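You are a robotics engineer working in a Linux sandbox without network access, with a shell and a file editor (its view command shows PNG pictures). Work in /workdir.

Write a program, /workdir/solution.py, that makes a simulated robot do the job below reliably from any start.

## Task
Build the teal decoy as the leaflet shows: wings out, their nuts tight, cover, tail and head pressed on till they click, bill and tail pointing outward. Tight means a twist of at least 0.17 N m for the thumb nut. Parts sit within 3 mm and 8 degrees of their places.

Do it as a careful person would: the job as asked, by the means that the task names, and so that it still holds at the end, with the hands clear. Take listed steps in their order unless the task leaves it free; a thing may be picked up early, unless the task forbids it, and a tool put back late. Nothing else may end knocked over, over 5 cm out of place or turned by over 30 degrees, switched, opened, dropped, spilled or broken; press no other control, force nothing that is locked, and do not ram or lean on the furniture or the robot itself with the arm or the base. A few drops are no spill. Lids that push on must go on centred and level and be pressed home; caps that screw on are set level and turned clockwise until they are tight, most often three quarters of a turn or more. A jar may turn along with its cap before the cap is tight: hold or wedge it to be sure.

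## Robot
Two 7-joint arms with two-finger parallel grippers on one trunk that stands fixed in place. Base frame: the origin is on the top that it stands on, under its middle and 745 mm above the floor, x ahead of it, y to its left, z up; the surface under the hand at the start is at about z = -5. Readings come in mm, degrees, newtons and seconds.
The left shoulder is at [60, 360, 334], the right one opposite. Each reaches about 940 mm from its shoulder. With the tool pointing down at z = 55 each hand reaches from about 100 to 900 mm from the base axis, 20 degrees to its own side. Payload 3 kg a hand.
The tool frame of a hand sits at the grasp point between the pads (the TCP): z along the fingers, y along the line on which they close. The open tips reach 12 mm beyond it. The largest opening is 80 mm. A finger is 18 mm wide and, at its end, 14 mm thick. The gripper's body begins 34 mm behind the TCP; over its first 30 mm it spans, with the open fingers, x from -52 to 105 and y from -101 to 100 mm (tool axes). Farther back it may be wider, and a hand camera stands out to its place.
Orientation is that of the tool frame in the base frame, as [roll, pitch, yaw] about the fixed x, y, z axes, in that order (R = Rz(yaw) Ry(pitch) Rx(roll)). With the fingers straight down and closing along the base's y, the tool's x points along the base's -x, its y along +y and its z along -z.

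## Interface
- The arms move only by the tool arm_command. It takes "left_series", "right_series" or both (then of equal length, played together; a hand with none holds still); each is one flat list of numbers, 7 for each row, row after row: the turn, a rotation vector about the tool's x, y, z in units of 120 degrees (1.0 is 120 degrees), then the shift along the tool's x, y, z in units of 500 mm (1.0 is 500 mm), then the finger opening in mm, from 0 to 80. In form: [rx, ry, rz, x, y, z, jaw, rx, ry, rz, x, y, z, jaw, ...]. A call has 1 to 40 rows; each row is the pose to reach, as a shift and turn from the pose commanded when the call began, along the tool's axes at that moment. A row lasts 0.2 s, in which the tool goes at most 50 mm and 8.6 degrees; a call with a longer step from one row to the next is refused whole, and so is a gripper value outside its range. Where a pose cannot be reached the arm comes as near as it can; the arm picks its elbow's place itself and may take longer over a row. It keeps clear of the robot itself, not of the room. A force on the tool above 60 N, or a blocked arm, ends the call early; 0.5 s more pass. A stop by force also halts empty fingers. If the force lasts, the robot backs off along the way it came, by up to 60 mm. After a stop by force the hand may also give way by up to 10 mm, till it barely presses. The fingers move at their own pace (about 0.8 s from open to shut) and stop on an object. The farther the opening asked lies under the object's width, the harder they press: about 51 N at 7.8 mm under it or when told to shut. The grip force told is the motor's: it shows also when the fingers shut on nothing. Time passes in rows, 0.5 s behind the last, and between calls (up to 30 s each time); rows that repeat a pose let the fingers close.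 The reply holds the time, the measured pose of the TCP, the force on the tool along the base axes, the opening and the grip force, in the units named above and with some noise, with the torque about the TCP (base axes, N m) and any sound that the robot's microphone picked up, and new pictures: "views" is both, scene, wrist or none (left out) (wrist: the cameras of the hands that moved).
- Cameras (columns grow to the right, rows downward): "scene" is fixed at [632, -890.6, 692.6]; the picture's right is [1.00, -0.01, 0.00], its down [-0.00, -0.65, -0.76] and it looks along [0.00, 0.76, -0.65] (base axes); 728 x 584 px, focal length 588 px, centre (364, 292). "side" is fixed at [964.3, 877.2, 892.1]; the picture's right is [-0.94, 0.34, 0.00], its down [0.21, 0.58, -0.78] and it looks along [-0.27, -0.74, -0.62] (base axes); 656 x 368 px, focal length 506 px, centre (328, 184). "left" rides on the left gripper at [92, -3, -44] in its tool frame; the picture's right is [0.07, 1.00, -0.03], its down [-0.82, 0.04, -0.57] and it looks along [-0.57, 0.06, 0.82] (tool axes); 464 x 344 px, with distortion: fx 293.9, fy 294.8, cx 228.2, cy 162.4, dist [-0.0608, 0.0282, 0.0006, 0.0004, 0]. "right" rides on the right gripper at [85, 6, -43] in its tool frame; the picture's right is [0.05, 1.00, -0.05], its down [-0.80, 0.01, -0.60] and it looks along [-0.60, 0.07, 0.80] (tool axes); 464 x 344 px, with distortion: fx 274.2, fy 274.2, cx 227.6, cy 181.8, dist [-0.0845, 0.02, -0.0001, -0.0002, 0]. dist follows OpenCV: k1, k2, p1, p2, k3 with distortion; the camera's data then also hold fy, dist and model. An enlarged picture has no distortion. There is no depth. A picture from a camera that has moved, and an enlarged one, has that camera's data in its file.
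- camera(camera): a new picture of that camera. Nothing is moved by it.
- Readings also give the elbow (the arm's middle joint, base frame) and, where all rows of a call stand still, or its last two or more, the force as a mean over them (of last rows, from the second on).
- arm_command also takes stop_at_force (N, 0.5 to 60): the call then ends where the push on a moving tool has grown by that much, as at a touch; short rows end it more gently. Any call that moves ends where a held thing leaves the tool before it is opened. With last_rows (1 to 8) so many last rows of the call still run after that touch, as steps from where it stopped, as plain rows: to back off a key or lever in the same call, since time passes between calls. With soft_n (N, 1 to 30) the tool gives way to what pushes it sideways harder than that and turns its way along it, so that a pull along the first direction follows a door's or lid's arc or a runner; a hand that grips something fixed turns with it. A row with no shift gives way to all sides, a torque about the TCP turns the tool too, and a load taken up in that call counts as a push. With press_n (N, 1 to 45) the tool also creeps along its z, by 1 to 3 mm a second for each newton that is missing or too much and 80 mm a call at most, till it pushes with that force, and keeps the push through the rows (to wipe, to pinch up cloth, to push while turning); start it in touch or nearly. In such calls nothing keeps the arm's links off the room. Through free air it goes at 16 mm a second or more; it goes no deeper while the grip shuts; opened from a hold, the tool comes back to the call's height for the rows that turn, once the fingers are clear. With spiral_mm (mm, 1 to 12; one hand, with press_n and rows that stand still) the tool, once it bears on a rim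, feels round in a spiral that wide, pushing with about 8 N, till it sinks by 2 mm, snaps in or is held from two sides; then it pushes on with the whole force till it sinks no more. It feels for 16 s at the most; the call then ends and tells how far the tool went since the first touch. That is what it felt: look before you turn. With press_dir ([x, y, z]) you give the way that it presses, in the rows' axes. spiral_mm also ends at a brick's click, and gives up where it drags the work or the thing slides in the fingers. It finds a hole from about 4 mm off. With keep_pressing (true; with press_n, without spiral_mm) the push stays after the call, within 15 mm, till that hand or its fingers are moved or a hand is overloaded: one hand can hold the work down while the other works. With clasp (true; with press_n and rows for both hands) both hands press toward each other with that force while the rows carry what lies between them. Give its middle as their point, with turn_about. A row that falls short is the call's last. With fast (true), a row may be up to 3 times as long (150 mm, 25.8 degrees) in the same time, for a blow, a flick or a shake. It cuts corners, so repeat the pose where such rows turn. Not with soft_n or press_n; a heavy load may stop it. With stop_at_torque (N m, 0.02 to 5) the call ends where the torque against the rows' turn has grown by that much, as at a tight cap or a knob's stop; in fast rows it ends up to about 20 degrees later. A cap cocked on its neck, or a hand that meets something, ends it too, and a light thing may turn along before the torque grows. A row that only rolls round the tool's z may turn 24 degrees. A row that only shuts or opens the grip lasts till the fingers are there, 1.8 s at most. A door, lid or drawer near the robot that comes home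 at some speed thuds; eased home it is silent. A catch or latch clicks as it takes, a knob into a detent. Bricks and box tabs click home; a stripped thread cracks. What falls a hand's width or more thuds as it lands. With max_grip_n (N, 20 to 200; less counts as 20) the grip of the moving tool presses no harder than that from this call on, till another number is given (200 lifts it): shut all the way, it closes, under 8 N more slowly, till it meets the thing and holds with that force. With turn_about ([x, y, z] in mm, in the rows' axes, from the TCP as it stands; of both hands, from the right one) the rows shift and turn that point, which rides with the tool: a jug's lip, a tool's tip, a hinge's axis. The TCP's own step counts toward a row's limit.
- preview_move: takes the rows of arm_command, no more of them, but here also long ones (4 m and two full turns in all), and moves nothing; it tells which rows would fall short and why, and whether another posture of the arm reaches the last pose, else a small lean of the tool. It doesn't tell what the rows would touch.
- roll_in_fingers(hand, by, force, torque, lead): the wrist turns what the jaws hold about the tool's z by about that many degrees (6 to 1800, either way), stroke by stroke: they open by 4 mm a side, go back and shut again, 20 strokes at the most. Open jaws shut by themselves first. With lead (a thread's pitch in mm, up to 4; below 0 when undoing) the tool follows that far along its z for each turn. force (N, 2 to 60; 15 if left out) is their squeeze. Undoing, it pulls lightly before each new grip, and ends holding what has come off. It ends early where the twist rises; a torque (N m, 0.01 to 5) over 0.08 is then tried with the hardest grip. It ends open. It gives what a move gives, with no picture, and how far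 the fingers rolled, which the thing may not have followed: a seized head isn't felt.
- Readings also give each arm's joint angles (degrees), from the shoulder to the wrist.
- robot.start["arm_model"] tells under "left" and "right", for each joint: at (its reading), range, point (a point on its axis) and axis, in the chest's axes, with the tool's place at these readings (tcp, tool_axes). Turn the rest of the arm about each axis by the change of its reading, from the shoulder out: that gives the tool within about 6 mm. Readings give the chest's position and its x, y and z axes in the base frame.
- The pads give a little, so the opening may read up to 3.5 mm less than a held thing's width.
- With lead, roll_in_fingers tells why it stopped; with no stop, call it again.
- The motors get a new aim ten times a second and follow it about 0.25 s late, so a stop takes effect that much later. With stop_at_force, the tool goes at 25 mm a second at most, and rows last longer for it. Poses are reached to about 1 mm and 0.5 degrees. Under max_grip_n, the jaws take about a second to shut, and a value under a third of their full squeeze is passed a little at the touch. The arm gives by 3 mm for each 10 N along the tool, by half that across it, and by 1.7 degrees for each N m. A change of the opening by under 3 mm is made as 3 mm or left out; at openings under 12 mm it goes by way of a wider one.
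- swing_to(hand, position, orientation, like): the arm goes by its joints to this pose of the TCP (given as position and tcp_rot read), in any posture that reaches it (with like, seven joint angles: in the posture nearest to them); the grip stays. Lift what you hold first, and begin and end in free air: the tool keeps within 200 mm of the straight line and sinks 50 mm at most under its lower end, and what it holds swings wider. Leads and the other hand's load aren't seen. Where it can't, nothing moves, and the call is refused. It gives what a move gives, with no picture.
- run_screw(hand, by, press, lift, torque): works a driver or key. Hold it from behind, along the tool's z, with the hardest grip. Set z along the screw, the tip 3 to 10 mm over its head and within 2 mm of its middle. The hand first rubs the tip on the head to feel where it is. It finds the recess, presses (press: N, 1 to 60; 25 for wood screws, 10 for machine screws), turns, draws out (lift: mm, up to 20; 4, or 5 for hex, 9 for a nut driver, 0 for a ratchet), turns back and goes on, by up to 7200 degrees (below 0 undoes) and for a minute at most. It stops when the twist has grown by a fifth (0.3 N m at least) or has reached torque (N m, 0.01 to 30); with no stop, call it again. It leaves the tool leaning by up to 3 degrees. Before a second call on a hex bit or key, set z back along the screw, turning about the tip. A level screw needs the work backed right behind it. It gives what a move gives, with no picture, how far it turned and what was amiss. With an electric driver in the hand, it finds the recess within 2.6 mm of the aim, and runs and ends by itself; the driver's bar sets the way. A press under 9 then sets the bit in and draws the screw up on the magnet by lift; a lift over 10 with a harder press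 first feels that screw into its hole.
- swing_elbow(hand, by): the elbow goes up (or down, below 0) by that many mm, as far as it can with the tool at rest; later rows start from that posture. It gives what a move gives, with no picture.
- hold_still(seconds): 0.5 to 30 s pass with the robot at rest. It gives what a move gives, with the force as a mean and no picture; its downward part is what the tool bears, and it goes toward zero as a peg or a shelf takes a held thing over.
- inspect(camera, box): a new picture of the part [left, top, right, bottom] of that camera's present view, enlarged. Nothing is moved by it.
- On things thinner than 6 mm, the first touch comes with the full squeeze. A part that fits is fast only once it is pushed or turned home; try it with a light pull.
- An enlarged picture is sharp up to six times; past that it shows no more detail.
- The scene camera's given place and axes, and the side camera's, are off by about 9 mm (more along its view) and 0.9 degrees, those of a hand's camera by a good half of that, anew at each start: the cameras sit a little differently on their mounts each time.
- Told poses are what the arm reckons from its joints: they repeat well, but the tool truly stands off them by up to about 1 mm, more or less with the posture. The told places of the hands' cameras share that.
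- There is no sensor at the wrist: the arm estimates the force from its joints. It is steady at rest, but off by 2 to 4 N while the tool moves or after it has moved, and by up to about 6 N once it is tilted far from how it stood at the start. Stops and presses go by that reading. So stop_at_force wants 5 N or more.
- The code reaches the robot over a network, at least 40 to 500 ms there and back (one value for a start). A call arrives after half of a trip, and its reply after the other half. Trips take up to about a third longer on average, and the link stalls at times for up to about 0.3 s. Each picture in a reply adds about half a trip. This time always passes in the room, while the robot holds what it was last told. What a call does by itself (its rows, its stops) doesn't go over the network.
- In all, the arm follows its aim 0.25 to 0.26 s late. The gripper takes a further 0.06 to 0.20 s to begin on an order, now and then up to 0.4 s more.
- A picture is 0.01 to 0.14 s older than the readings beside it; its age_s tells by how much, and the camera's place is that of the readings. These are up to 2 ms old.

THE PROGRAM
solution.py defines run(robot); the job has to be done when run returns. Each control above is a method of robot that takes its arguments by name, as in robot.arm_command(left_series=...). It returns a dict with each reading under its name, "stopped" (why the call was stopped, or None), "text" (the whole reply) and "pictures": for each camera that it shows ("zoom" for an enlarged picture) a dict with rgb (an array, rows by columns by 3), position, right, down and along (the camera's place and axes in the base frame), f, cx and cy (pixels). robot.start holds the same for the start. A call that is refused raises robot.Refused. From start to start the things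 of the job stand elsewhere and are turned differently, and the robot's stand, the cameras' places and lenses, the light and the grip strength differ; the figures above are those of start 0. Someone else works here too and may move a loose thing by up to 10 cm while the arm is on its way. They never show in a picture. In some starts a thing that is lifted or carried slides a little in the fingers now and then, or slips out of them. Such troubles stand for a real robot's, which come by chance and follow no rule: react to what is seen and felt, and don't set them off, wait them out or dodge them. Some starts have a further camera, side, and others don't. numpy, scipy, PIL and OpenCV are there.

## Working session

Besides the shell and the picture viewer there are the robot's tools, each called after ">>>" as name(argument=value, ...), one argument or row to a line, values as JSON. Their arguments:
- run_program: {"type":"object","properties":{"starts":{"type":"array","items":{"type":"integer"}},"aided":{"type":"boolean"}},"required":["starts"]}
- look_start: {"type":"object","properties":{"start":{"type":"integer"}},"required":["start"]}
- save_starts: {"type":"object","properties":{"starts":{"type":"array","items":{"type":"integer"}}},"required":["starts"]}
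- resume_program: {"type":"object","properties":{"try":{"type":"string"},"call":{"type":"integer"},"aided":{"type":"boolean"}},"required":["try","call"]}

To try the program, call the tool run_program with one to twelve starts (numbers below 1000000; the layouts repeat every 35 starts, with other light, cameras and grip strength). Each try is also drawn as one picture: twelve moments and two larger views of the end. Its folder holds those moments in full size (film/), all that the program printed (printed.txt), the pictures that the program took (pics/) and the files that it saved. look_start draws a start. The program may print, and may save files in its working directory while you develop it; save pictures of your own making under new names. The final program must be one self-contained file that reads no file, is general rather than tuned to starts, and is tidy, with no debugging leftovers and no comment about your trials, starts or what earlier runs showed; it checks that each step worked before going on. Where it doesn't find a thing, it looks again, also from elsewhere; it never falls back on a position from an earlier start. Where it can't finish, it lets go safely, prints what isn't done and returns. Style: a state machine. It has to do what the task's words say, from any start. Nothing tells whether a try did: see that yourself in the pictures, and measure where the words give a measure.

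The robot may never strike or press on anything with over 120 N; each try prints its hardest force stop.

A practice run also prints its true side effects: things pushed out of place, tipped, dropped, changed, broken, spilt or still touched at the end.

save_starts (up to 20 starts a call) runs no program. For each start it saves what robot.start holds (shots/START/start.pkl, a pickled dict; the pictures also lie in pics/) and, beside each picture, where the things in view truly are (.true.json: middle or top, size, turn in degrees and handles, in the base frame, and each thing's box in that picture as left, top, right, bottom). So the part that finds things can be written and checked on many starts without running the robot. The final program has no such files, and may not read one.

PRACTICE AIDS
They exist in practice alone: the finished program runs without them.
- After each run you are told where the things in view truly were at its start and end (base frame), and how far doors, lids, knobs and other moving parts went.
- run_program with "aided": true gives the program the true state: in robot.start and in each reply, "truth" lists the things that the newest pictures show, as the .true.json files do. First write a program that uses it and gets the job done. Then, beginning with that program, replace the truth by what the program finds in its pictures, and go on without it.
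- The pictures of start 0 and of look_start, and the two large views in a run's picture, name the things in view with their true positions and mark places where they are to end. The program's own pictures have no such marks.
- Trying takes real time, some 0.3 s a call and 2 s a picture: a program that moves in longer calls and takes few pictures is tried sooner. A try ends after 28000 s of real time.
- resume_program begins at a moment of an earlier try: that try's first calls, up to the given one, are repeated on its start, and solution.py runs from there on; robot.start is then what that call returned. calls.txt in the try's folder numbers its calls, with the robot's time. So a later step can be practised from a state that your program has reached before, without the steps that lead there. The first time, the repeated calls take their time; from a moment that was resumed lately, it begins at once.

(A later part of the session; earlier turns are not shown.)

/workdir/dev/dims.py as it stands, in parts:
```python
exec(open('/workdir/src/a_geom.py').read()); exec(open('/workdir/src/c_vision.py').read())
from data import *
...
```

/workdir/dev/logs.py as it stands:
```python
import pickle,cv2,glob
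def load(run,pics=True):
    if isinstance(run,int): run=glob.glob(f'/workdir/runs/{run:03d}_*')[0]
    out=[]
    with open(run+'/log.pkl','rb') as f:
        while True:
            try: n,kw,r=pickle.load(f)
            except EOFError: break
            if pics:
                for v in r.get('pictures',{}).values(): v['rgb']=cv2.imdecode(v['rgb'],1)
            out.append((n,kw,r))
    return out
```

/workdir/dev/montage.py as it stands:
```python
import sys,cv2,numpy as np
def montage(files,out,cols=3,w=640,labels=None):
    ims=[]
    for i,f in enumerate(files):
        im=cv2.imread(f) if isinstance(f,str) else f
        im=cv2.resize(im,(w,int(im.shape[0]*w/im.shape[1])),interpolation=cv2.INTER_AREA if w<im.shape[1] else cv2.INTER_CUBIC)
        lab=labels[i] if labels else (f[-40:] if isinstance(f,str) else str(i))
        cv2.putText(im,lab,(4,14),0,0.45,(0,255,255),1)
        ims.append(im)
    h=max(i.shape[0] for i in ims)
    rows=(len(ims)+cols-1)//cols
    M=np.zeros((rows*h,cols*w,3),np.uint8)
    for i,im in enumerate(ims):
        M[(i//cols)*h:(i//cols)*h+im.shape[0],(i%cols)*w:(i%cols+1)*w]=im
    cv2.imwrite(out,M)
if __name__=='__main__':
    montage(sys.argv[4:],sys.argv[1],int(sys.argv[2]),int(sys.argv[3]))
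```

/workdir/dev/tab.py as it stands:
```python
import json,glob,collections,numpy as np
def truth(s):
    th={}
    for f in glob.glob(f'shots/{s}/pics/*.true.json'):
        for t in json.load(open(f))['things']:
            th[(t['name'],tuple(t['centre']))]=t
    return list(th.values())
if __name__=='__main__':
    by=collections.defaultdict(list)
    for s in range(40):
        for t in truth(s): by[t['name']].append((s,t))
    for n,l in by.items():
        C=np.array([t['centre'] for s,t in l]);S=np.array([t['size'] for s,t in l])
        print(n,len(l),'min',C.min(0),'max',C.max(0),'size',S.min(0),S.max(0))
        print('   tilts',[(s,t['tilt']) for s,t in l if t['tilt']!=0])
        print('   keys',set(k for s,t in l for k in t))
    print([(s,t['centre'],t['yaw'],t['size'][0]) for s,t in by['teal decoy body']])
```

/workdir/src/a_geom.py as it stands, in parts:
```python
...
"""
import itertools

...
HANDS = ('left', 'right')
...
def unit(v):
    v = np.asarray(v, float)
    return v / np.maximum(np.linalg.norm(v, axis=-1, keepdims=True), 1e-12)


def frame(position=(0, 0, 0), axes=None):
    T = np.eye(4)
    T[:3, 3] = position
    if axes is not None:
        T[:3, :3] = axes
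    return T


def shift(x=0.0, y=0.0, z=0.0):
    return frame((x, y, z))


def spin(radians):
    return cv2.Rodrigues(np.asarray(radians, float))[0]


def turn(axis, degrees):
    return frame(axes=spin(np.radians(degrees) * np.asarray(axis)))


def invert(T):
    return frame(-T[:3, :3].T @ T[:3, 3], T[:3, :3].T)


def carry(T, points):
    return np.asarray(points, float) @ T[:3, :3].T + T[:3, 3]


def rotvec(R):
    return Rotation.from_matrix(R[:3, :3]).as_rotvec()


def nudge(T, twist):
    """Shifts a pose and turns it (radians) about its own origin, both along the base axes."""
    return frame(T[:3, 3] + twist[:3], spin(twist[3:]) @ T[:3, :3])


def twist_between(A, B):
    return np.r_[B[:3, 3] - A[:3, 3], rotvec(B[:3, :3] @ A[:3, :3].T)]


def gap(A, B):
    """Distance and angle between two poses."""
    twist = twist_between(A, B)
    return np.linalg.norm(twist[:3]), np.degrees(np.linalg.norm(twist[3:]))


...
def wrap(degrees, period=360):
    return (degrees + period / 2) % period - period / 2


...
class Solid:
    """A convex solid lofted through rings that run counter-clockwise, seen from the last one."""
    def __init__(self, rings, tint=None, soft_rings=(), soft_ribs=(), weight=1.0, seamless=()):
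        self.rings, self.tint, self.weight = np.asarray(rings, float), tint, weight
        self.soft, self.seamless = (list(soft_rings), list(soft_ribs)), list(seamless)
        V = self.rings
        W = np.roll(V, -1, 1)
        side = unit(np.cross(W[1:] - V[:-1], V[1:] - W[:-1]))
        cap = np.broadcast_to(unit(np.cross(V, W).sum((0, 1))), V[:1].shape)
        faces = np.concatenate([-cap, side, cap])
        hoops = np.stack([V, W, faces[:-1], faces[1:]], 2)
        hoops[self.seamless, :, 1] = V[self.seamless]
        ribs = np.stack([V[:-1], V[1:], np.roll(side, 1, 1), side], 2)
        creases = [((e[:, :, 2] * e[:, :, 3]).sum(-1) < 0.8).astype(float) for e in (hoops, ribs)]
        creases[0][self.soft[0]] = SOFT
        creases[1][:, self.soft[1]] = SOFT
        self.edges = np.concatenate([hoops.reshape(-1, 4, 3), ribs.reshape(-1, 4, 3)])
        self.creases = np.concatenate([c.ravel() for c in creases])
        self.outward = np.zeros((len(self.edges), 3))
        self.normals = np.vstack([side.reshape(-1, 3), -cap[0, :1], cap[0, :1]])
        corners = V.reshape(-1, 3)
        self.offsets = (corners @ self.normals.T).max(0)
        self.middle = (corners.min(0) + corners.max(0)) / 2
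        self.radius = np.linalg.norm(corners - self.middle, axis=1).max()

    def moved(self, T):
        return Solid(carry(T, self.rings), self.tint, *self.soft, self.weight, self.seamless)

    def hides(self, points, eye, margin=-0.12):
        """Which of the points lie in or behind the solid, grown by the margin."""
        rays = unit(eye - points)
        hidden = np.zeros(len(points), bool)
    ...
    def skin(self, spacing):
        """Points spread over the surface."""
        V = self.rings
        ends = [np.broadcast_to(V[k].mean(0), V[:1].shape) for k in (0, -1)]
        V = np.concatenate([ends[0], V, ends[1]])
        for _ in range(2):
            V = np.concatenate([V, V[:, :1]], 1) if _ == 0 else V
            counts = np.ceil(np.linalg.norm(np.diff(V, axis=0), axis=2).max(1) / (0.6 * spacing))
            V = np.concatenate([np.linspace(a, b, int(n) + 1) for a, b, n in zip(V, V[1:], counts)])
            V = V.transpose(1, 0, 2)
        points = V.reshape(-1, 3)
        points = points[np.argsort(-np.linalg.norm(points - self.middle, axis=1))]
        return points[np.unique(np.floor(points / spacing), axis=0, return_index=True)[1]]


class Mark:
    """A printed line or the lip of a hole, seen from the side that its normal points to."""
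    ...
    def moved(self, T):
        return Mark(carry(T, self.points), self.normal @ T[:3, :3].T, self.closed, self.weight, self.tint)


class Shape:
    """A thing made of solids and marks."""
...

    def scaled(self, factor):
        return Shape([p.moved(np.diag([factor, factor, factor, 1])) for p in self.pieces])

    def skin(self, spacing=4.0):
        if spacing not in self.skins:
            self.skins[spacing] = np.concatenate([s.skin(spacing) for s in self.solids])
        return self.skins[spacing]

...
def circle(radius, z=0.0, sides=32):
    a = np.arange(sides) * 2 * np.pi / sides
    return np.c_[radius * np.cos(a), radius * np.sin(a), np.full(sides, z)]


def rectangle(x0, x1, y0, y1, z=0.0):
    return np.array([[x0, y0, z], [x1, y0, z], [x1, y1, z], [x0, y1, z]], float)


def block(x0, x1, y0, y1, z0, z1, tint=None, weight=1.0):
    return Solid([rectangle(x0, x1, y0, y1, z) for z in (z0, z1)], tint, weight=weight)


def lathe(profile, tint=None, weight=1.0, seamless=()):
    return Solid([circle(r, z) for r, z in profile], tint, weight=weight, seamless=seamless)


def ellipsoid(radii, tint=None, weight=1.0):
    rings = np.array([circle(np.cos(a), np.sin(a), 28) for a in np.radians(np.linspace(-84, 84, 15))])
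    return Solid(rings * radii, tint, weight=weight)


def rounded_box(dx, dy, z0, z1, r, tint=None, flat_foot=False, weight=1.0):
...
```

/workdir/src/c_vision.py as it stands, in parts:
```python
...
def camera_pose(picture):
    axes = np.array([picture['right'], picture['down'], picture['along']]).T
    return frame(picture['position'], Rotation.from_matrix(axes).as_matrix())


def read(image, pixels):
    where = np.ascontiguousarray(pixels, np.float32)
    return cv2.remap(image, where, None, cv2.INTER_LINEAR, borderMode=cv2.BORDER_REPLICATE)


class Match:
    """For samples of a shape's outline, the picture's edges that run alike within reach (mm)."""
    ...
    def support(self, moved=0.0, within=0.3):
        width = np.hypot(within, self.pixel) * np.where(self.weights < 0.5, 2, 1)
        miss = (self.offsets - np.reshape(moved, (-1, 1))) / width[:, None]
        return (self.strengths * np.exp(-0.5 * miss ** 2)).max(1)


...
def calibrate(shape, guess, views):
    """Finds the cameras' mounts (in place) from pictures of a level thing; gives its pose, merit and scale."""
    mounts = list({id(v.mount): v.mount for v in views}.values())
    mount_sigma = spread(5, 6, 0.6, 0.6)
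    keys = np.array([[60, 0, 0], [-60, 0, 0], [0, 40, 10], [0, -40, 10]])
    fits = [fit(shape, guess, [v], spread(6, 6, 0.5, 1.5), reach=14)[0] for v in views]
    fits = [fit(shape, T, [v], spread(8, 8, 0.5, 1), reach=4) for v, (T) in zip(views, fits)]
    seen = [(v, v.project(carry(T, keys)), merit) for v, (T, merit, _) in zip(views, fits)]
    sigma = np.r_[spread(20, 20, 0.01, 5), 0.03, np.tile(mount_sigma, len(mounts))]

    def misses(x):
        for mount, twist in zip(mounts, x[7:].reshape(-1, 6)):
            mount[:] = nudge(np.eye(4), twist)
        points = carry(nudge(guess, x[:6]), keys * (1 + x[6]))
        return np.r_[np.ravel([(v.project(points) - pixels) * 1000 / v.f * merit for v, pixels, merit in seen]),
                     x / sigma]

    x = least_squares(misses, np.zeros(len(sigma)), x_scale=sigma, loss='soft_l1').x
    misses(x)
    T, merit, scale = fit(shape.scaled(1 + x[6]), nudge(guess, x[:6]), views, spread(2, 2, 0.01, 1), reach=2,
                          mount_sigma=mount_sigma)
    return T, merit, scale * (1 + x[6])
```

View /workdir/tmp/m1.png

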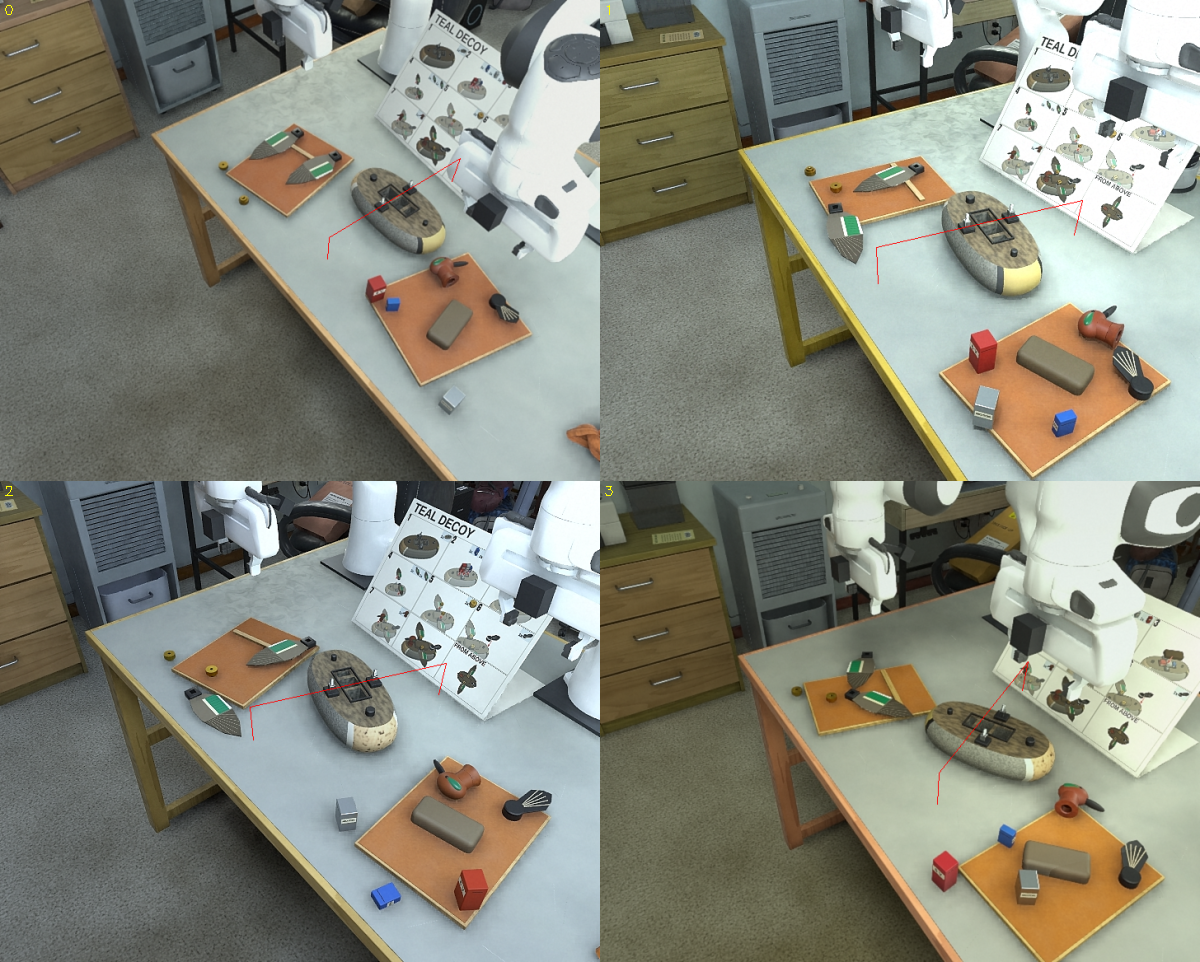

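```bash
cd /workdir && python3 - <<'E'
import re
s=open('src/a_geom.py').read()
old=s[s.index("        V = self.rings\n        ends = [np.broadcast_to"):s.index("        points = V.reshape(-1, 3)\n        points = points[np.argsort")]
new='''        V = np.concatenate([self.rings, self.rings[:, :1]], 1)
        bottom, top = (np.broadcast_to(self.rings[k].mean(0), V[:1].shape) for k in (0, -1))
        V = np.concatenate([bottom, V, top])
        for _ in range(2):
            counts = np.ceil(np.linalg.norm(np.diff(V, axis=0), axis=2).max(1) / (0.6 * spacing))
            V = np.concatenate([np.linspace(a, b, int(n) + 1) for a, b, n in zip(V, V[1:], counts)])
            V = V.transpose(1, 0, 2)
'''
s=s.replace(old,new)
s=s.replace('''    def scaled(self, factor):
        return Shape([p.moved(np.diag([factor, factor, factor, 1])) for p in self.pieces])
''','''    def moved(self, T):
        return Shape([p.moved(T) for p in self.pieces])

    def scaled(self, factor):
        return self.moved(np.diag([factor, factor, factor, 1]))
''')
open('src/a_geom.py','w').write(s)
s=open('src/c_vision.py').read().replace("for v, (T) in","for v, T in")
open('src/c_vision.py','w').write(s)
E
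cat > src/b_parts.py <<'E'


# ---------------------------------------------------------------- the kit, at its nominal size

DECK = 64.5                  # height of the body's deck; the body's frame lies on it, with x toward the tail
POST_X, POST_Y, PEG_X = -8.62, 43.3, 85.65
POCKETS = {'battery': (-43.08, -12.61, 14.28), 'motor': (-6.1, 21.53, 16.66), 'receiver': (29.45, 43.57, 12.83)}
BOARD = 12.0                 # thickness of the boards that parts may lie on


def body_shape():
    a = np.arange(48) * 2 * np.pi / 48
    oval = np.c_[np.cos(a), np.sin(a)]
    oval = np.sign(oval) * abs(oval) ** 0.8 * [135, 65.5]
    girths = (0.869, -DECK), (0.963, -52), (1, -33.6), (0.978, -15), (0.886, 0)
    pieces = [Solid([np.c_[oval * k - [0.94, 0], np.full(48, z)] for k, z in girths], soft_rings=[-1], weight=0.1)]
    pieces += [Mark(rectangle(x0, x1, -y, y), Z, tint='black') for x0, x1, y in POCKETS.values()]
    post = [rounded_box(27.08, 23.31, 0, 7.67, 2.57, 'black', flat_foot=True),
            rounded_box(10.07, 10.07, 7.67, 19.28, 0.8, flat_foot=True, weight=0.3),
            lathe([(2.76, 19.28), (2.76, 31.2), (1.76, 32.4)], weight=0.3)]
    for side, peg in ((-1, 8.57), (1, 5.66)):
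        pieces += [rounded_box(97.18, 2.82, 0, 4.43, 0.8, 'black', flat_foot=True).moved(shift(y=side * 20.24)),
                   rounded_box(2.82, 43.3, 0, 4.43, 0.8, 'black', flat_foot=True).moved(shift(side * 47.18)),
                   lathe([(peg, 0), (peg, 9.8), (peg - 1.37, 11.37)], 'black').moved(shift(side * PEG_X))]
        pieces += [piece.moved(shift(POST_X, side * POST_Y)) for piece in post]
    return Shape(pieces)


def box_shape(dx, dy, height, tint):
    x, y = dx / 2, dy / 2
    label = Mark(rectangle(1.9 - x, x - 1.9, height - 22.7, height - 12.05, y + 0.22)[:, [0, 2, 1]], Y, tint='label')
    line = Mark(rectangle(1 - y, y - 1, height - 8.85, height - 7.65, x + 0.1)[:, [2, 0, 1]], X, tint='ink')
    return Shape([rounded_box(dx, dy, 0, height, 1.5, tint)]
                 + [mark.moved(turn(Z, a)) for mark in (label, line) for a in (0, 180)])


def cover_shape():
    shell = rounded_box(103.8, 49.95, 0, 23.15, 8.62, flat_foot=True)
    return Shape([Solid(shell.rings), Mark(rectangle(-48.9, 48.9, -22, 22), -Z, weight=0.3)])


def wing_shape(side):
    blade = np.array([[-15.93, 12.42], [-25.51, 44.89], [-25.33, 77.01], [-8.22, 129.64], [12.93, 156.08],
                      [31.91, 121.6], [40.4, 82.36], [38.6, 33.72], [17.64, 11.77]])[::-side] * [1, side]
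    near, far = side * 26.03, side * 80.97
    return Shape([rounded_box(26.77, 24.52, 0, 13.61, 1.41),
                  Solid([np.c_[blade, np.full(9, z)] for z in (6.75, 8.25)]),
                  Mark(rectangle(-5.33, 5.33, -5.33, 5.33, 13.61), Z, tint='ink'),
                  Mark(rectangle(-5.33, 5.33, -5.33, 5.33), -Z, tint='ink', weight=0.3),
                  Mark(rectangle(11.04, 34.85, near, far, 8.25), Z, tint='green'),
                  Mark(rectangle(11.04, 4.7, near, far, 8.25), Z, closed=False)])


def nut_shape():
    return Shape([lathe([(12.08, 4.8), (12.08, 14.45)]), lathe([(8.21, 0), (8.21, 4.8)]),
                  Mark(circle(3.17, 14.45), Z, tint='ink'), Mark(circle(4.19), -Z)])


def tail_shape():
    half = np.array([[7.78, 11.01], [40.22, 21.06], [54.84, 11.5]])
    fan = np.vstack([half * [1, -1], [62.23, 0], half[::-1]])
    return Shape([lathe([(15.33, 0), (15.33, 15.57), (13.78, 17.32)]),
                  Solid([np.c_[fan, z + 0.311 * fan[:, 0]] for z in (8.42, 9.92)])])


def head_shape():
    pieces = [lathe([(20.12, 0), (17.64, 6)], seamless=[1]), lathe([(17.64, 6), (16.26, 14.14)], seamless=[0, 1]),
              lathe([(16.26, 14.14), (16.39, 34)]), Mark(circle(10.32), -Z, tint='ink'),
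              ellipsoid([26.73, 18.18, 20.14]).moved(shift(-2.87, 0, 42.28)),
              ellipsoid([4.23, 8.03, 22.49], 'ink').moved(shift(-38.65, 0, 33.63) @ turn(Y, 76.11))]
    for side in (1, -1):
        patch = shift(5.82, side * 14.3, 45.67) @ turn(Z, -side * 8.84) @ turn(Y, 93.99)
        pieces += [ellipsoid([2.73] * 3, 'ink').moved(shift(-11.4, side * 15.59, 47.18)),
                   ellipsoid([6.34, 3.76, 12.56], 'green').moved(patch)]
    return Shape(pieces)


class Grasp:
    """A pose of the tool in a part's frame; firm says that the part can be put in place from it."""

    def __init__(self, pose, width, cost, firm):
        self.pose, self.width, self.cost, self.firm = pose, width, cost, firm


def pinch(point, closing, width, firm=False, cost=0.0):
    """Where the pads may bite on a part and along which line; the fingers may come from any side of it."""
    closing = spin(np.radians(closing) * Z) @ X if np.isscalar(closing) else closing
    approach = -Z if abs(closing[2]) < 0.5 else X
    return frame(point, np.c_[np.cross(closing, approach), closing, approach]), width, firm, cost


class Part:
    """One part of the kit: what it is like, where it belongs and where it is now.

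    place is its origin on the body and turns are the yaws that fit there; depth is how far it sinks from
    the first touch; fastening is 'rest', 'click' or 'screw'; ups are its axes that may point up as it
    lies; twins are the turns about its middle that leave it looking much the same.
    """

    def __init__(self, name, shape, scale, place, turns, depth, fastening, pinches, colour, ups, twins=()):
        self.name, self.shape, self.depth, self.fastening = name, shape.scaled(scale), depth * scale, fastening
        self.goals = [frame(np.multiply(place, scale)) @ turn(Z, a) for a in turns]
        self.colour, self.ups = colour, unit(ups)
        self.twins = [frame(self.shape.middle) @ T @ frame(-self.shape.middle) for T in (np.eye(4), *twins)]
        self.grasps = [grasp for T, width, firm, cost in pinches
                       for grasp in self.grasps_about(frame(T[:3, 3] * scale, T[:3, :3]), width * scale, firm, cost)]
        self.pose, self.mounted = None, False

    def grasps_about(self, bite, width, firm, cost):
        for angle in range(-180, 180, 15):
            T = bite @ turn(Y, angle) @ shift(z=-7)
            x, y, z = carry(invert(T), self.shape.skin(1.5)).T
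            between = y[(abs(x) < 9.5) & (z > -6) & (z < 12.5)]
            if len(between) == 0 or abs(np.ptp(between) - width) > 5:
                continue
            T = T @ shift(y=(between.min() + between.max()) / 2)
            for pose in (T, T @ turn(Z, 180)):
                if box_distance(hand_boxes(width + 7, swept=True), carry(invert(pose), self.shape.skin())) > 0.5:
                    yield Grasp(pose, np.ptp(between), cost, firm and abs(angle) <= 30)


def kit(scale):
    """The parts in the order of the leaflet's steps."""
    parts = []
    for name, dx, dy, height, colour in (('battery', 29.78, 27.82, 55.96, 'red'), ('motor', 26.9, 32.65, 44.2, 'grey'),
                                         ('receiver', 13.45, 24.98, 34.59, 'blue')):
        depth = height - 16.5
        pinches = [pinch((0, 0, z), axis, width, z > height - 5, cost) for z in (height - 4.5, height / 2, 9)
                   for axis, width, cost in ((Y, dy, 0), (X, dx, 0.3))] + [pinch((0, 0, height / 2), Z, height, cost=1)]
        parts.append(Part(name, box_shape(dx, dy, height, colour), scale, (np.mean(POCKETS[name][:2]), 0, -depth),
                          (0, 180), depth, 'rest', pinches, colour, [Z, X, Y],
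                          [turn(X, 180), turn(Z, 90), turn(Z, 90) @ turn(X, 180)]))
    pinches = [pinch((x, 0, 10), Y, 50, abs(x) < 25, abs(x) / 30) for x in (-30, -18, 0, 18, 30)]
    parts.append(Part('cover', cover_shape(), scale, (0, 0, 0), (0, 180), 4.4, 'click', pinches, 'brown', [Z, Y],
                      [turn(X, 180)]))
    for side, name in ((1, 'right wing'), (-1, 'left wing')):
        pinches = [pinch((0, 0, z), X, 26.8, True, cost) for z, cost in ((8, 0), (11, 0.7))]
        pinches += [pinch((0, 0, 4), X, 26.8), pinch((-10, side * 65, 7.5), Z, 1.5), pinch((25, side * 85, 7.5), Z, 1.5)]
        parts.append(Part(name, wing_shape(side), scale, (POST_X, side * POST_Y, 7.67), (0,), 11.6, 'rest', pinches,
                          'brown', [Z, -Z]))
    pinches = [pinch((0, 0, z), a, 24.2, z > 10) for a in range(0, 180, 30) for z in (11.5, 7)]
    for side, name in ((1, 'right nut'), (-1, 'left nut')):
        parts.append(Part(name, nut_shape(), scale, (POST_X, side * POST_Y, 21.28), range(0, 360, 30), 11.1, 'screw',
                          pinches, 'brass', [Z, X], [turn(X, 180)]))
    pinches = [pinch((0, 0, 9), 90 + a, 30.7, True, abs(a) / 60) for a in (-40, -20, 0, 20, 40)]
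    pinches += [pinch((45, 0, 23.2), unit([-0.311, 0, 1]), 1.5, cost=1)]
    parts.append(Part('tail', tail_shape(), scale, (PEG_X, 0, 0), (0,), 11.4, 'click', pinches, 'black',
                      [Z, (0.15, 0, -1), (0.14, 1, 0), (0.14, -1, 0)]))
    pinches = [pinch((-2.9, 0, 39), Y, 36.5, True)] + [pinch((0, 0, 15), a, 35) for a in range(0, 180, 15)]
    parts.append(Part('head', head_shape(), scale, (-PEG_X, 0, 0), (0,), 11.4, 'click', pinches, 'rust',
                      [Z, (0, 1, -0.07), (0, -1, -0.07)]))
    return parts
E
python3 - <<'E'
s=open('/workdir/src/b_parts.py').read()
s=s.replace("    approach = -Z if abs(closing[2]) < 0.5 else X\n","    approach = -Z if abs(closing[2]) < 0.5 else Y\n")
open('/workdir/src/b_parts.py','w').write(s)
E
grep -h -B1 -A1 swing runs/*/calls.txt | cut -c1-200 | head; python3 - <<'E'
import sys; sys.path.insert(0,'/workdir/dev')
from logs import load
L=load('/workdir/runs/010_start7',False)
for n,kw,r in L[::9]:
    if 'left_position' in r: print(r['time_s'],r['left_joint angles'],r['right_joint angles'])
z=[r['pictures']['zoom'] for n,kw,r in L if n=='inspect'][:2]
for c in z: print({k:v for k,v in c.items() if k!='rgb'})
E
```

```text
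12 16.6 s preview_move
13 25.1 s swing_to
14 28.8 s swing_to
15 30.2 s arm_command
0.0 [7.2, -8.3, 2.7, 138.3, 0.5, 50.0, 9.6] [5.3, -1.7, 5.4, 127.9, 0.2, 53.8, 10.5]
18.6 [31.9, 8.1, 4.0, 140.2, -29.9, 8.5, 42.8] [-9.1, -23.1, -15.0, 124.3, -6.0, 78.1, -21.8]
29.1 [28.1, 41.8, 17.3, 65.9, -19.1, 96.3, -24.9] [-9.1, -23.1, -15.0, 124.3, -6.0, 78.1, -21.8]
45.5 [14.5, 50.9, 7.5, 66.3, -7.9, 96.5, -7.4] [-9.1, -23.1, -15.0, 124.3, -6.0, 78.1, -21.8]
79.6 [39.0, 11.0, -9.7, 139.6, 2.8, 26.4, 71.2] [-9.1, -23.0, -15.1, 124.3, -6.0, 78.1, -21.8]
114.3 [136.0, 17.0, -130.0, 164.4, 71.0, 36.8, -118.4] [-9.1, -23.0, -15.0, 124.3, -6.0, 78.1, -21.8]
173.4 [107.4, 28.5, -143.2, 123.7, 17.0, 80.6, -42.2] [12.4, 7.9, -4.6, 144.9, 46.6, 25.7, -93.8]
208.1 [107.0, 28.6, -142.9, 123.7, 17.2, 80.7, -42.4] [27.1, 32.1, -22.0, 108.7, 9.1, 40.2, -162.0]
{'position': array([598.8, -20.4, 267.3]), 'right': array([ 0.0019,  1.    , -0.0041]), 'down': array([ 1.    , -0.002 ,  0.0061]), 'along': array([ 0.006 , -0.0041, -1.    ]), 'f': 302.2, 'cx': 227.9, 'cy': 177.4, 'age_s': 0.031}
{'position': array([599. , -20.1, 267.2]), 'right': array([ 0.0015,  1.    , -0.0044]), 'down': array([ 1.    , -0.0015,  0.0054]), 'along': array([ 0.0054, -0.0044, -1.    ]), 'f': 601.8, 'cx': 231.8, 'cy': 169.7, 'age_s': 0.038}
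```

```bash
cd /workdir && cat > src/d_arms.py <<'E'


# ---------------------------------------------------------------- the arms

class Trouble(Exception):
    """A step did not come out as it should."""


PALM = np.array([[(-24, -105, -110), (24, 105, -31)], [(-35, -105, -110), (35, 105, -82)],
                 [(-56, -25, -83), (-20, 25, -35)], [(20, -14, -98), (90, 14, -52)],
                 [(62, -30, -80), (122, 30, -26)], [(-50, -50, -260), (50, 50, -100)],
                 [(20, 20, -145), (85, 85, -95)]], float)
FINGER = np.array([[(-9, 0, -6), (9, 14, 12)], [(-10.5, 2, -14), (10.5, 20, -6)], [(-10.5, 9, -34), (10.5, 26, -14)]])
BALL = ellipsoid([1, 1, 1]).skin(0.3)
REST = np.array([0, 0, 0, 110, 0, 70, -45.0])
ROW_MM, ROW_DEGREES = 44, 7.4


def hand_boxes(opening, shut=None, swept=False):
    """Boxes in the tool frame that hold the hand as it closes from opening to shut; swept, also its way in."""
    finger = FINGER + np.outer([opening if shut is None else shut, opening], Y) / 2
    boxes = np.concatenate([PALM, finger, np.sort(finger * [1, -1, 1], axis=1)])
    boxes[:, 0, 2] -= 70 * swept
    return boxes


def box_distance(boxes, points, cap=40.0):
    """Least distance between any of the boxes and any of the points, or the cap if that is less."""
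    points = points[((points > boxes[:, 0].min(0) - cap) & (points < boxes[:, 1].max(0) + cap)).all(1)]
    beyond = np.maximum(np.maximum(boxes[:, 0] - points[:, None], points[:, None] - boxes[:, 1]), 0)
    return np.sqrt(np.einsum('ijk,ijk->ij', beyond, beyond).min(initial=cap ** 2))


@functools.lru_cache(maxsize=None)
def hand_shape(opening):
    return Shape([block(*box.T.ravel()) for box in hand_boxes(opening)])


def line(start, end, step=ROW_MM, eased=True):
    """Poses along the straight way to the end, at most a step apart."""
    distance, angle = gap(start, end)
    count = int(max(distance / step, angle / ROW_DEGREES) * (np.pi / 2 if eased else 1)) + 1
    shares = np.arange(1, count + 1) / count
    twist = twist_between(start, end)
    return [nudge(start, s * twist) for s in (np.sin(shares * np.pi / 2) ** 2 if eased else shares)]


class Arm:
    """One arm with its hand and camera.  Both arms share the latest readings."""

    def __init__(self, robot, name, readings):
        self.robot, self.name, self.readings = robot, name, readings
        model = readings['arm_model'][name]
        chest = frame(readings['chest position'], np.transpose(readings['chest axes']))
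        self.axes, self.points = unit(np.array(model['axis']) @ chest[:3, :3].T), carry(chest, model['point'])
        self.at, self.limits = np.array(model['at']), np.transpose(model['range'])
        self.tool = chest @ frame(model['tcp'], Rotation.from_matrix(np.transpose(model['tool_axes'])).as_matrix())
        self.lens = robot.camera(camera=name)['pictures'][name]
        self.camera = invert(self.pose) @ camera_pose(self.lens)
        self.mount = np.eye(4)
        self.jaw = min(self.width, 80.0)
        self.part, self.grasp = None, None

    @property
    def pose(self):
        angles = self.readings[self.name + '_tcp_rot']
        return frame(self.readings[self.name + '_position'], Rotation.from_euler('xyz', angles, degrees=True).as_matrix())

    @property
    def joints(self):
        return np.array(self.readings[self.name + '_joint angles'])

    @property
    def width(self):
        return self.readings[self.name + '_width']

    @property
    def force(self):
        return np.array(self.readings[self.name + '_ft_force'])

    @property
    def torque(self):
        return np.array(self.readings[self.name + '_wrist_torque'])

    def forward(self, joints):
        """For rows of joint angles: the tool's poses, and the joints' axes and points."""
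        T = np.tile(np.eye(4), (len(joints), 1, 1))
        axes, points = [], []
        for axis, point, angles in zip(self.axes, self.points, np.radians(joints - self.at).T):
            axes.append(T[:, :3, :3] @ axis)
            points.append(T[:, :3, :3] @ point + T[:, :3, 3])
            T[:, :3, :3] = T[:, :3, :3] @ Rotation.from_rotvec(np.outer(angles, axis)).as_matrix()
            T[:, :3, 3] = points[-1] - T[:, :3, :3] @ point
        return T @ self.tool, np.stack(axes, 1), np.stack(points, 1)

    def solve(self, poses):
        """Joint angles, elbow up, for each pose, and their strain, which is infinite out of reach."""
        poses = np.asarray(poses)
        joints = np.tile(REST, (len(poses), 1))
        low, high = self.limits
        for k in range(24):
            T, axes, points = self.forward(joints)
            miss = np.c_[(poses[:, :3, 3] - T[:, :3, 3]) / 400, poses[:, :3, 2] - T[:, :3, 2]]
            J = np.concatenate([np.cross(axes, T[:, None, :3, 3] - points) / 400, np.cross(axes, T[:, None, :3, 2])], 2)
            pull = 0.05 * 0.7 ** k * np.array([0.15, 0.01, 1, 0.01, 0.15, 0.05, 1])
            slope = (J @ miss[:, :, None])[:, :, 0] - pull * np.radians(joints - REST)
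            step = np.degrees(np.linalg.solve(J @ J.transpose(0, 2, 1) + np.diag(2 * pull), slope[:, :, None]))[:, :, 0]
            joints = np.clip(joints + step / np.maximum(abs(step).max(1, keepdims=True) / 20, 1), low, high)
        roll = np.degrees(np.arctan2(*[(poses[:, :3, 0] * T[:, :3, k]).sum(1) for k in (1, 0)]))
        middle = (low + high) / 2
        joints[:, 6] = middle[6] + wrap(joints[:, 6] + roll * np.sign(self.axes[6] @ self.tool[:3, 2]) - middle[6])
        spare = np.c_[np.minimum(joints - low, high - joints), 3 * (joints[:, 3] - 32)]
        spare[:, 3] *= 2
        reached = (np.linalg.norm(miss, axis=1) < 0.004) & (spare.min(1) > 14)
        strain = ((20 / np.maximum(spare, 1)) ** 2).sum(1) + (joints[:, 2] / 60) ** 2 + (joints[:, 4] / 120) ** 2
        return joints, np.where(reached, strain, np.inf)

    def links(self, joints):
        """Middles and radii of balls that hold the arm from the shoulder to the wrist."""
        _, (axes,), (points,) = self.forward(joints[None])
        shoulder, elbow, wrist = points[[0, 3, 5]]
        middles = np.vstack([np.linspace(shoulder, elbow, 4)[1:], np.linspace(elbow, wrist, 5)[1:4],
                             wrist + np.outer([-45, 45], axes[5])])
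        return middles, np.array([90, 100, 100, 90, 85, 95, 70, 70])

    def skin(self, pose=None, joints=None):
        """Points on the hand and the arm, as they stand or in another posture."""
        middles, radii = self.links(self.joints if joints is None else joints)
        hand = carry(self.pose if pose is None else pose, hand_shape(round(self.width)).skin(10))
        return np.vstack([hand, (middles[:, None] + radii[:, None, None] * BALL).reshape(-1, 3)])

    def call(self, control, **arguments):
        reply = getattr(self.robot, control)(**arguments)
        self.readings.update(reply)
        return reply

    def rows(self, poses):
        steps = [invert(self.pose) @ T for T in poses]
        numbers = [np.r_[np.degrees(rotvec(T)) / 120, T[:3, 3] / 500, self.jaw] for T in steps]
        return {self.name + '_series': np.ravel(numbers).tolist()}

    def follow(self, poses, **options):
        """Plays the poses as rows, in as many calls as they need; gives the last reply."""
        while True:
            count = next((k for k, T in enumerate(poses[:40]) if gap(self.pose, T)[1] > 160), 40)
            reply = self.call('arm_command', **self.rows(poses[:count]), **options)
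            poses = poses[count:]
            if reply['stopped'] or not poses:
                return reply
            poses = line(self.pose, poses[0], eased=False) + poses[1:]

    def glide(self, target):
        """A straight move through free air."""
        self.sweep(line(self.pose, target))

    def sweep(self, poses):
        reply = self.follow(poses)
        if reply['stopped']:
            raise Trouble(f'the {self.name} arm was stopped: {reply["stopped"]}')

    def feel(self, target, force=8.0, step=2.0):
        """A slow straight move that ends at a touch; gives how far it stayed short of the target."""
        way = unit(target[:3, 3] - self.pose[:3, 3])
        self.follow(line(self.pose, target, step, eased=False), stop_at_force=force)
        return (target[:3, 3] - self.pose[:3, 3]) @ way

    def grip(self, opening, **options):
        self.jaw = float(np.clip(opening, 0, 80))
        self.follow([self.pose] * 3, **options)

    def vantage(self, point, distance, bearing, slant):
        """The tool's pose for a look at the point along a bearing, slanted from straight down."""
        camera = frame(point) @ turn(Z, bearing) @ turn(Y, -slant) @ frame(axes=np.c_[Y, X, -Z]) @ shift(z=-distance)
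        return camera @ invert(self.camera)

    def box_round(self, points):
        """The part of this camera's view that holds the points."""
        local = carry(invert(self.pose @ self.camera @ self.mount), points)
        rays = np.clip(local[:, :2] / np.maximum(local[:, 2:], 5), -1, 1)
        rays *= 1 + self.lens['dist'][0] * (rays ** 2).sum(1, keepdims=True)
        pixels = rays * self.lens['f'] + [self.lens['cx'], self.lens['cy']]
        return np.array([pixels.min(0), pixels.max(0)]) / self.lens['rgb'].shape[1::-1]

    def picture(self, box=((0, 0), (1, 1))):
        """An enlarged picture; the box's corners are given as shares of the view."""
        low, high = np.clip(box, 0, 1)
        half = np.maximum(high - low, 0.15) / 2
        middle = np.clip((low + high) / 2, half, 1 - half)
        corners = np.array([middle - half, middle + half]) * (np.array(self.lens['rgb'].shape[1::-1]) - 1)
        return self.robot.inspect(camera=self.name, box=[int(v) for v in corners.ravel()])['pictures']['zoom']
E
sed -i 's/^import itertools/import functools\nimport itertools/' src/a_geom.py
cat > dev/env.py <<'E'
import glob,pickle,sys,time,os
sys.path.insert(0,'/workdir/dev')
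for _f in sorted(glob.glob('/workdir/src/*.py')): exec(compile(open(_f).read(),_f,'exec'))
from logs import load
from montage import montage
from tab import truth
np.set_printoptions(precision=2,suppress=True,linewidth=200)
class Fake:
    class Refused(Exception): pass
    def __init__(s,start): s.start=pickle.load(open(f'/workdir/shots/{start}/start.pkl','rb'))
    def camera(s,camera): return s.start
def draw(view,items,up=2):
    im=cv2.resize((255*(view.rgb[...,::-1]/255.)**0.7).astype(np.uint8),None,fx=up,fy=up,interpolation=cv2.INTER_CUBIC)
    for sh,T in items:
        m=Match(sh,T,view,1.5,count=400)
        if not len(m.points): continue
        s=m.support(0,0.6)
        for p,k in zip(m.pixels,s): cv2.circle(im,tuple(np.rint(((p+.5)*up-.5)*8).astype(int)),8,(0,int(255*k),int(255*(1-k))),-1,cv2.LINE_AA,3)
    return im
E
cat > dev/t5.py <<'E'
from env import *
t=time.time(); P=kit(1.0); print(time.time()-t)
for p in P: print(p.name,len(p.grasps),sum(g.firm for g in p.grasps),len(p.shape.skin()),sorted({round(g.width) for g in p.grasps}))
print(len(body_shape().skin()),len(BALL),len(hand_shape(30).skin(10)))
C=[]
for s in range(40):
    r=Fake(s)
    for h in HANDS: C.append(Arm(r,h,dict(r.start)).camera[:3,3])
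print(np.min(C,0),np.max(C,0))
a=Arm(r,'right',dict(r.start)); D=turn(Y,180)
T=[shift(x,y,z)@turn(Z,w)@turn(X,t)@D for x,y,z,w,t in [(500,-300,50,0,0),(680,100,100,90,0),(700,130,100,0,0),(350,-360,20,0,0),(300,-360,20,0,0),(520,0,230,0,45),(520,0,230,0,90),(520,0,230,20,90),(600,-200,20,0,-45)]]
t=time.time(); q,s=a.solve(T); print(np.c_[q,s],time.time()-t)
print([np.round(gap(A,B),2) for A,B in zip(a.forward(q)[0],T)])
t=time.time(); q,s=a.solve(T*70); print(time.time()-t)
E
python3 dev/t5.py
```

```text
1.383223533630371
battery 280 20 464 [28, 30, 56]
motor 304 20 476 [27, 33, 44]
receiver 336 20 204 [13, 25, 35]
cover 144 28 1016 [50]
right wing 110 17 1156 [1, 2, 27]
left wing 110 17 1156 [1, 2, 27]
right nut 576 60 152 [24]
left nut 576 60 152 [24]
tail 151 25 396 [1, 31, 32, 34, 35]
head 320 10 1324 [35, 36, 37, 38, 39, 40]
7055 200 2610
[ 81.7   -6.21 -48.3 ] [ 95.69   7.4  -40.5 ]
[[  6.54  18.5    1.01 146.78  -1.26  14.72   8.72   0.46]
 [ 34.86  57.91   2.81  62.79  -2.76  59.35 -52.24   0.44]
 [ 36.92  74.2    1.61  32.83  -1.61  72.99  37.83    inf]
 [  0.05  15.04  -0.01 171.23   0.03  -6.28   0.02    inf]
 [  0.05  13.48   0.   174.     0.03 -12.52   0.03    inf]
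 [ 27.33   9.13   5.16 128.85  71.38  38.25 -25.31   0.65]
 [ 15.12  20.18   5.14 130.51 106.77  78.89 -62.58   1.14]
 [ 11.84  28.28   5.74 117.57  85.91  89.5  -55.65   0.8 ]
 [ 27.76  44.65  -0.64 103.25 -43.63  64.48  58.22   0.51]] 0.00569605827331543
[array([0.1, 0. ]), array([0.01, 0.  ]), array([0.14, 0.  ]), array([0.08, 0.  ]), array([53.09,  5.03]), array([0.04, 0.  ]), array([0.03, 0.  ]), array([0.02, 0.  ]), array([0.17, 0.  ])]
0.04133796691894531
```

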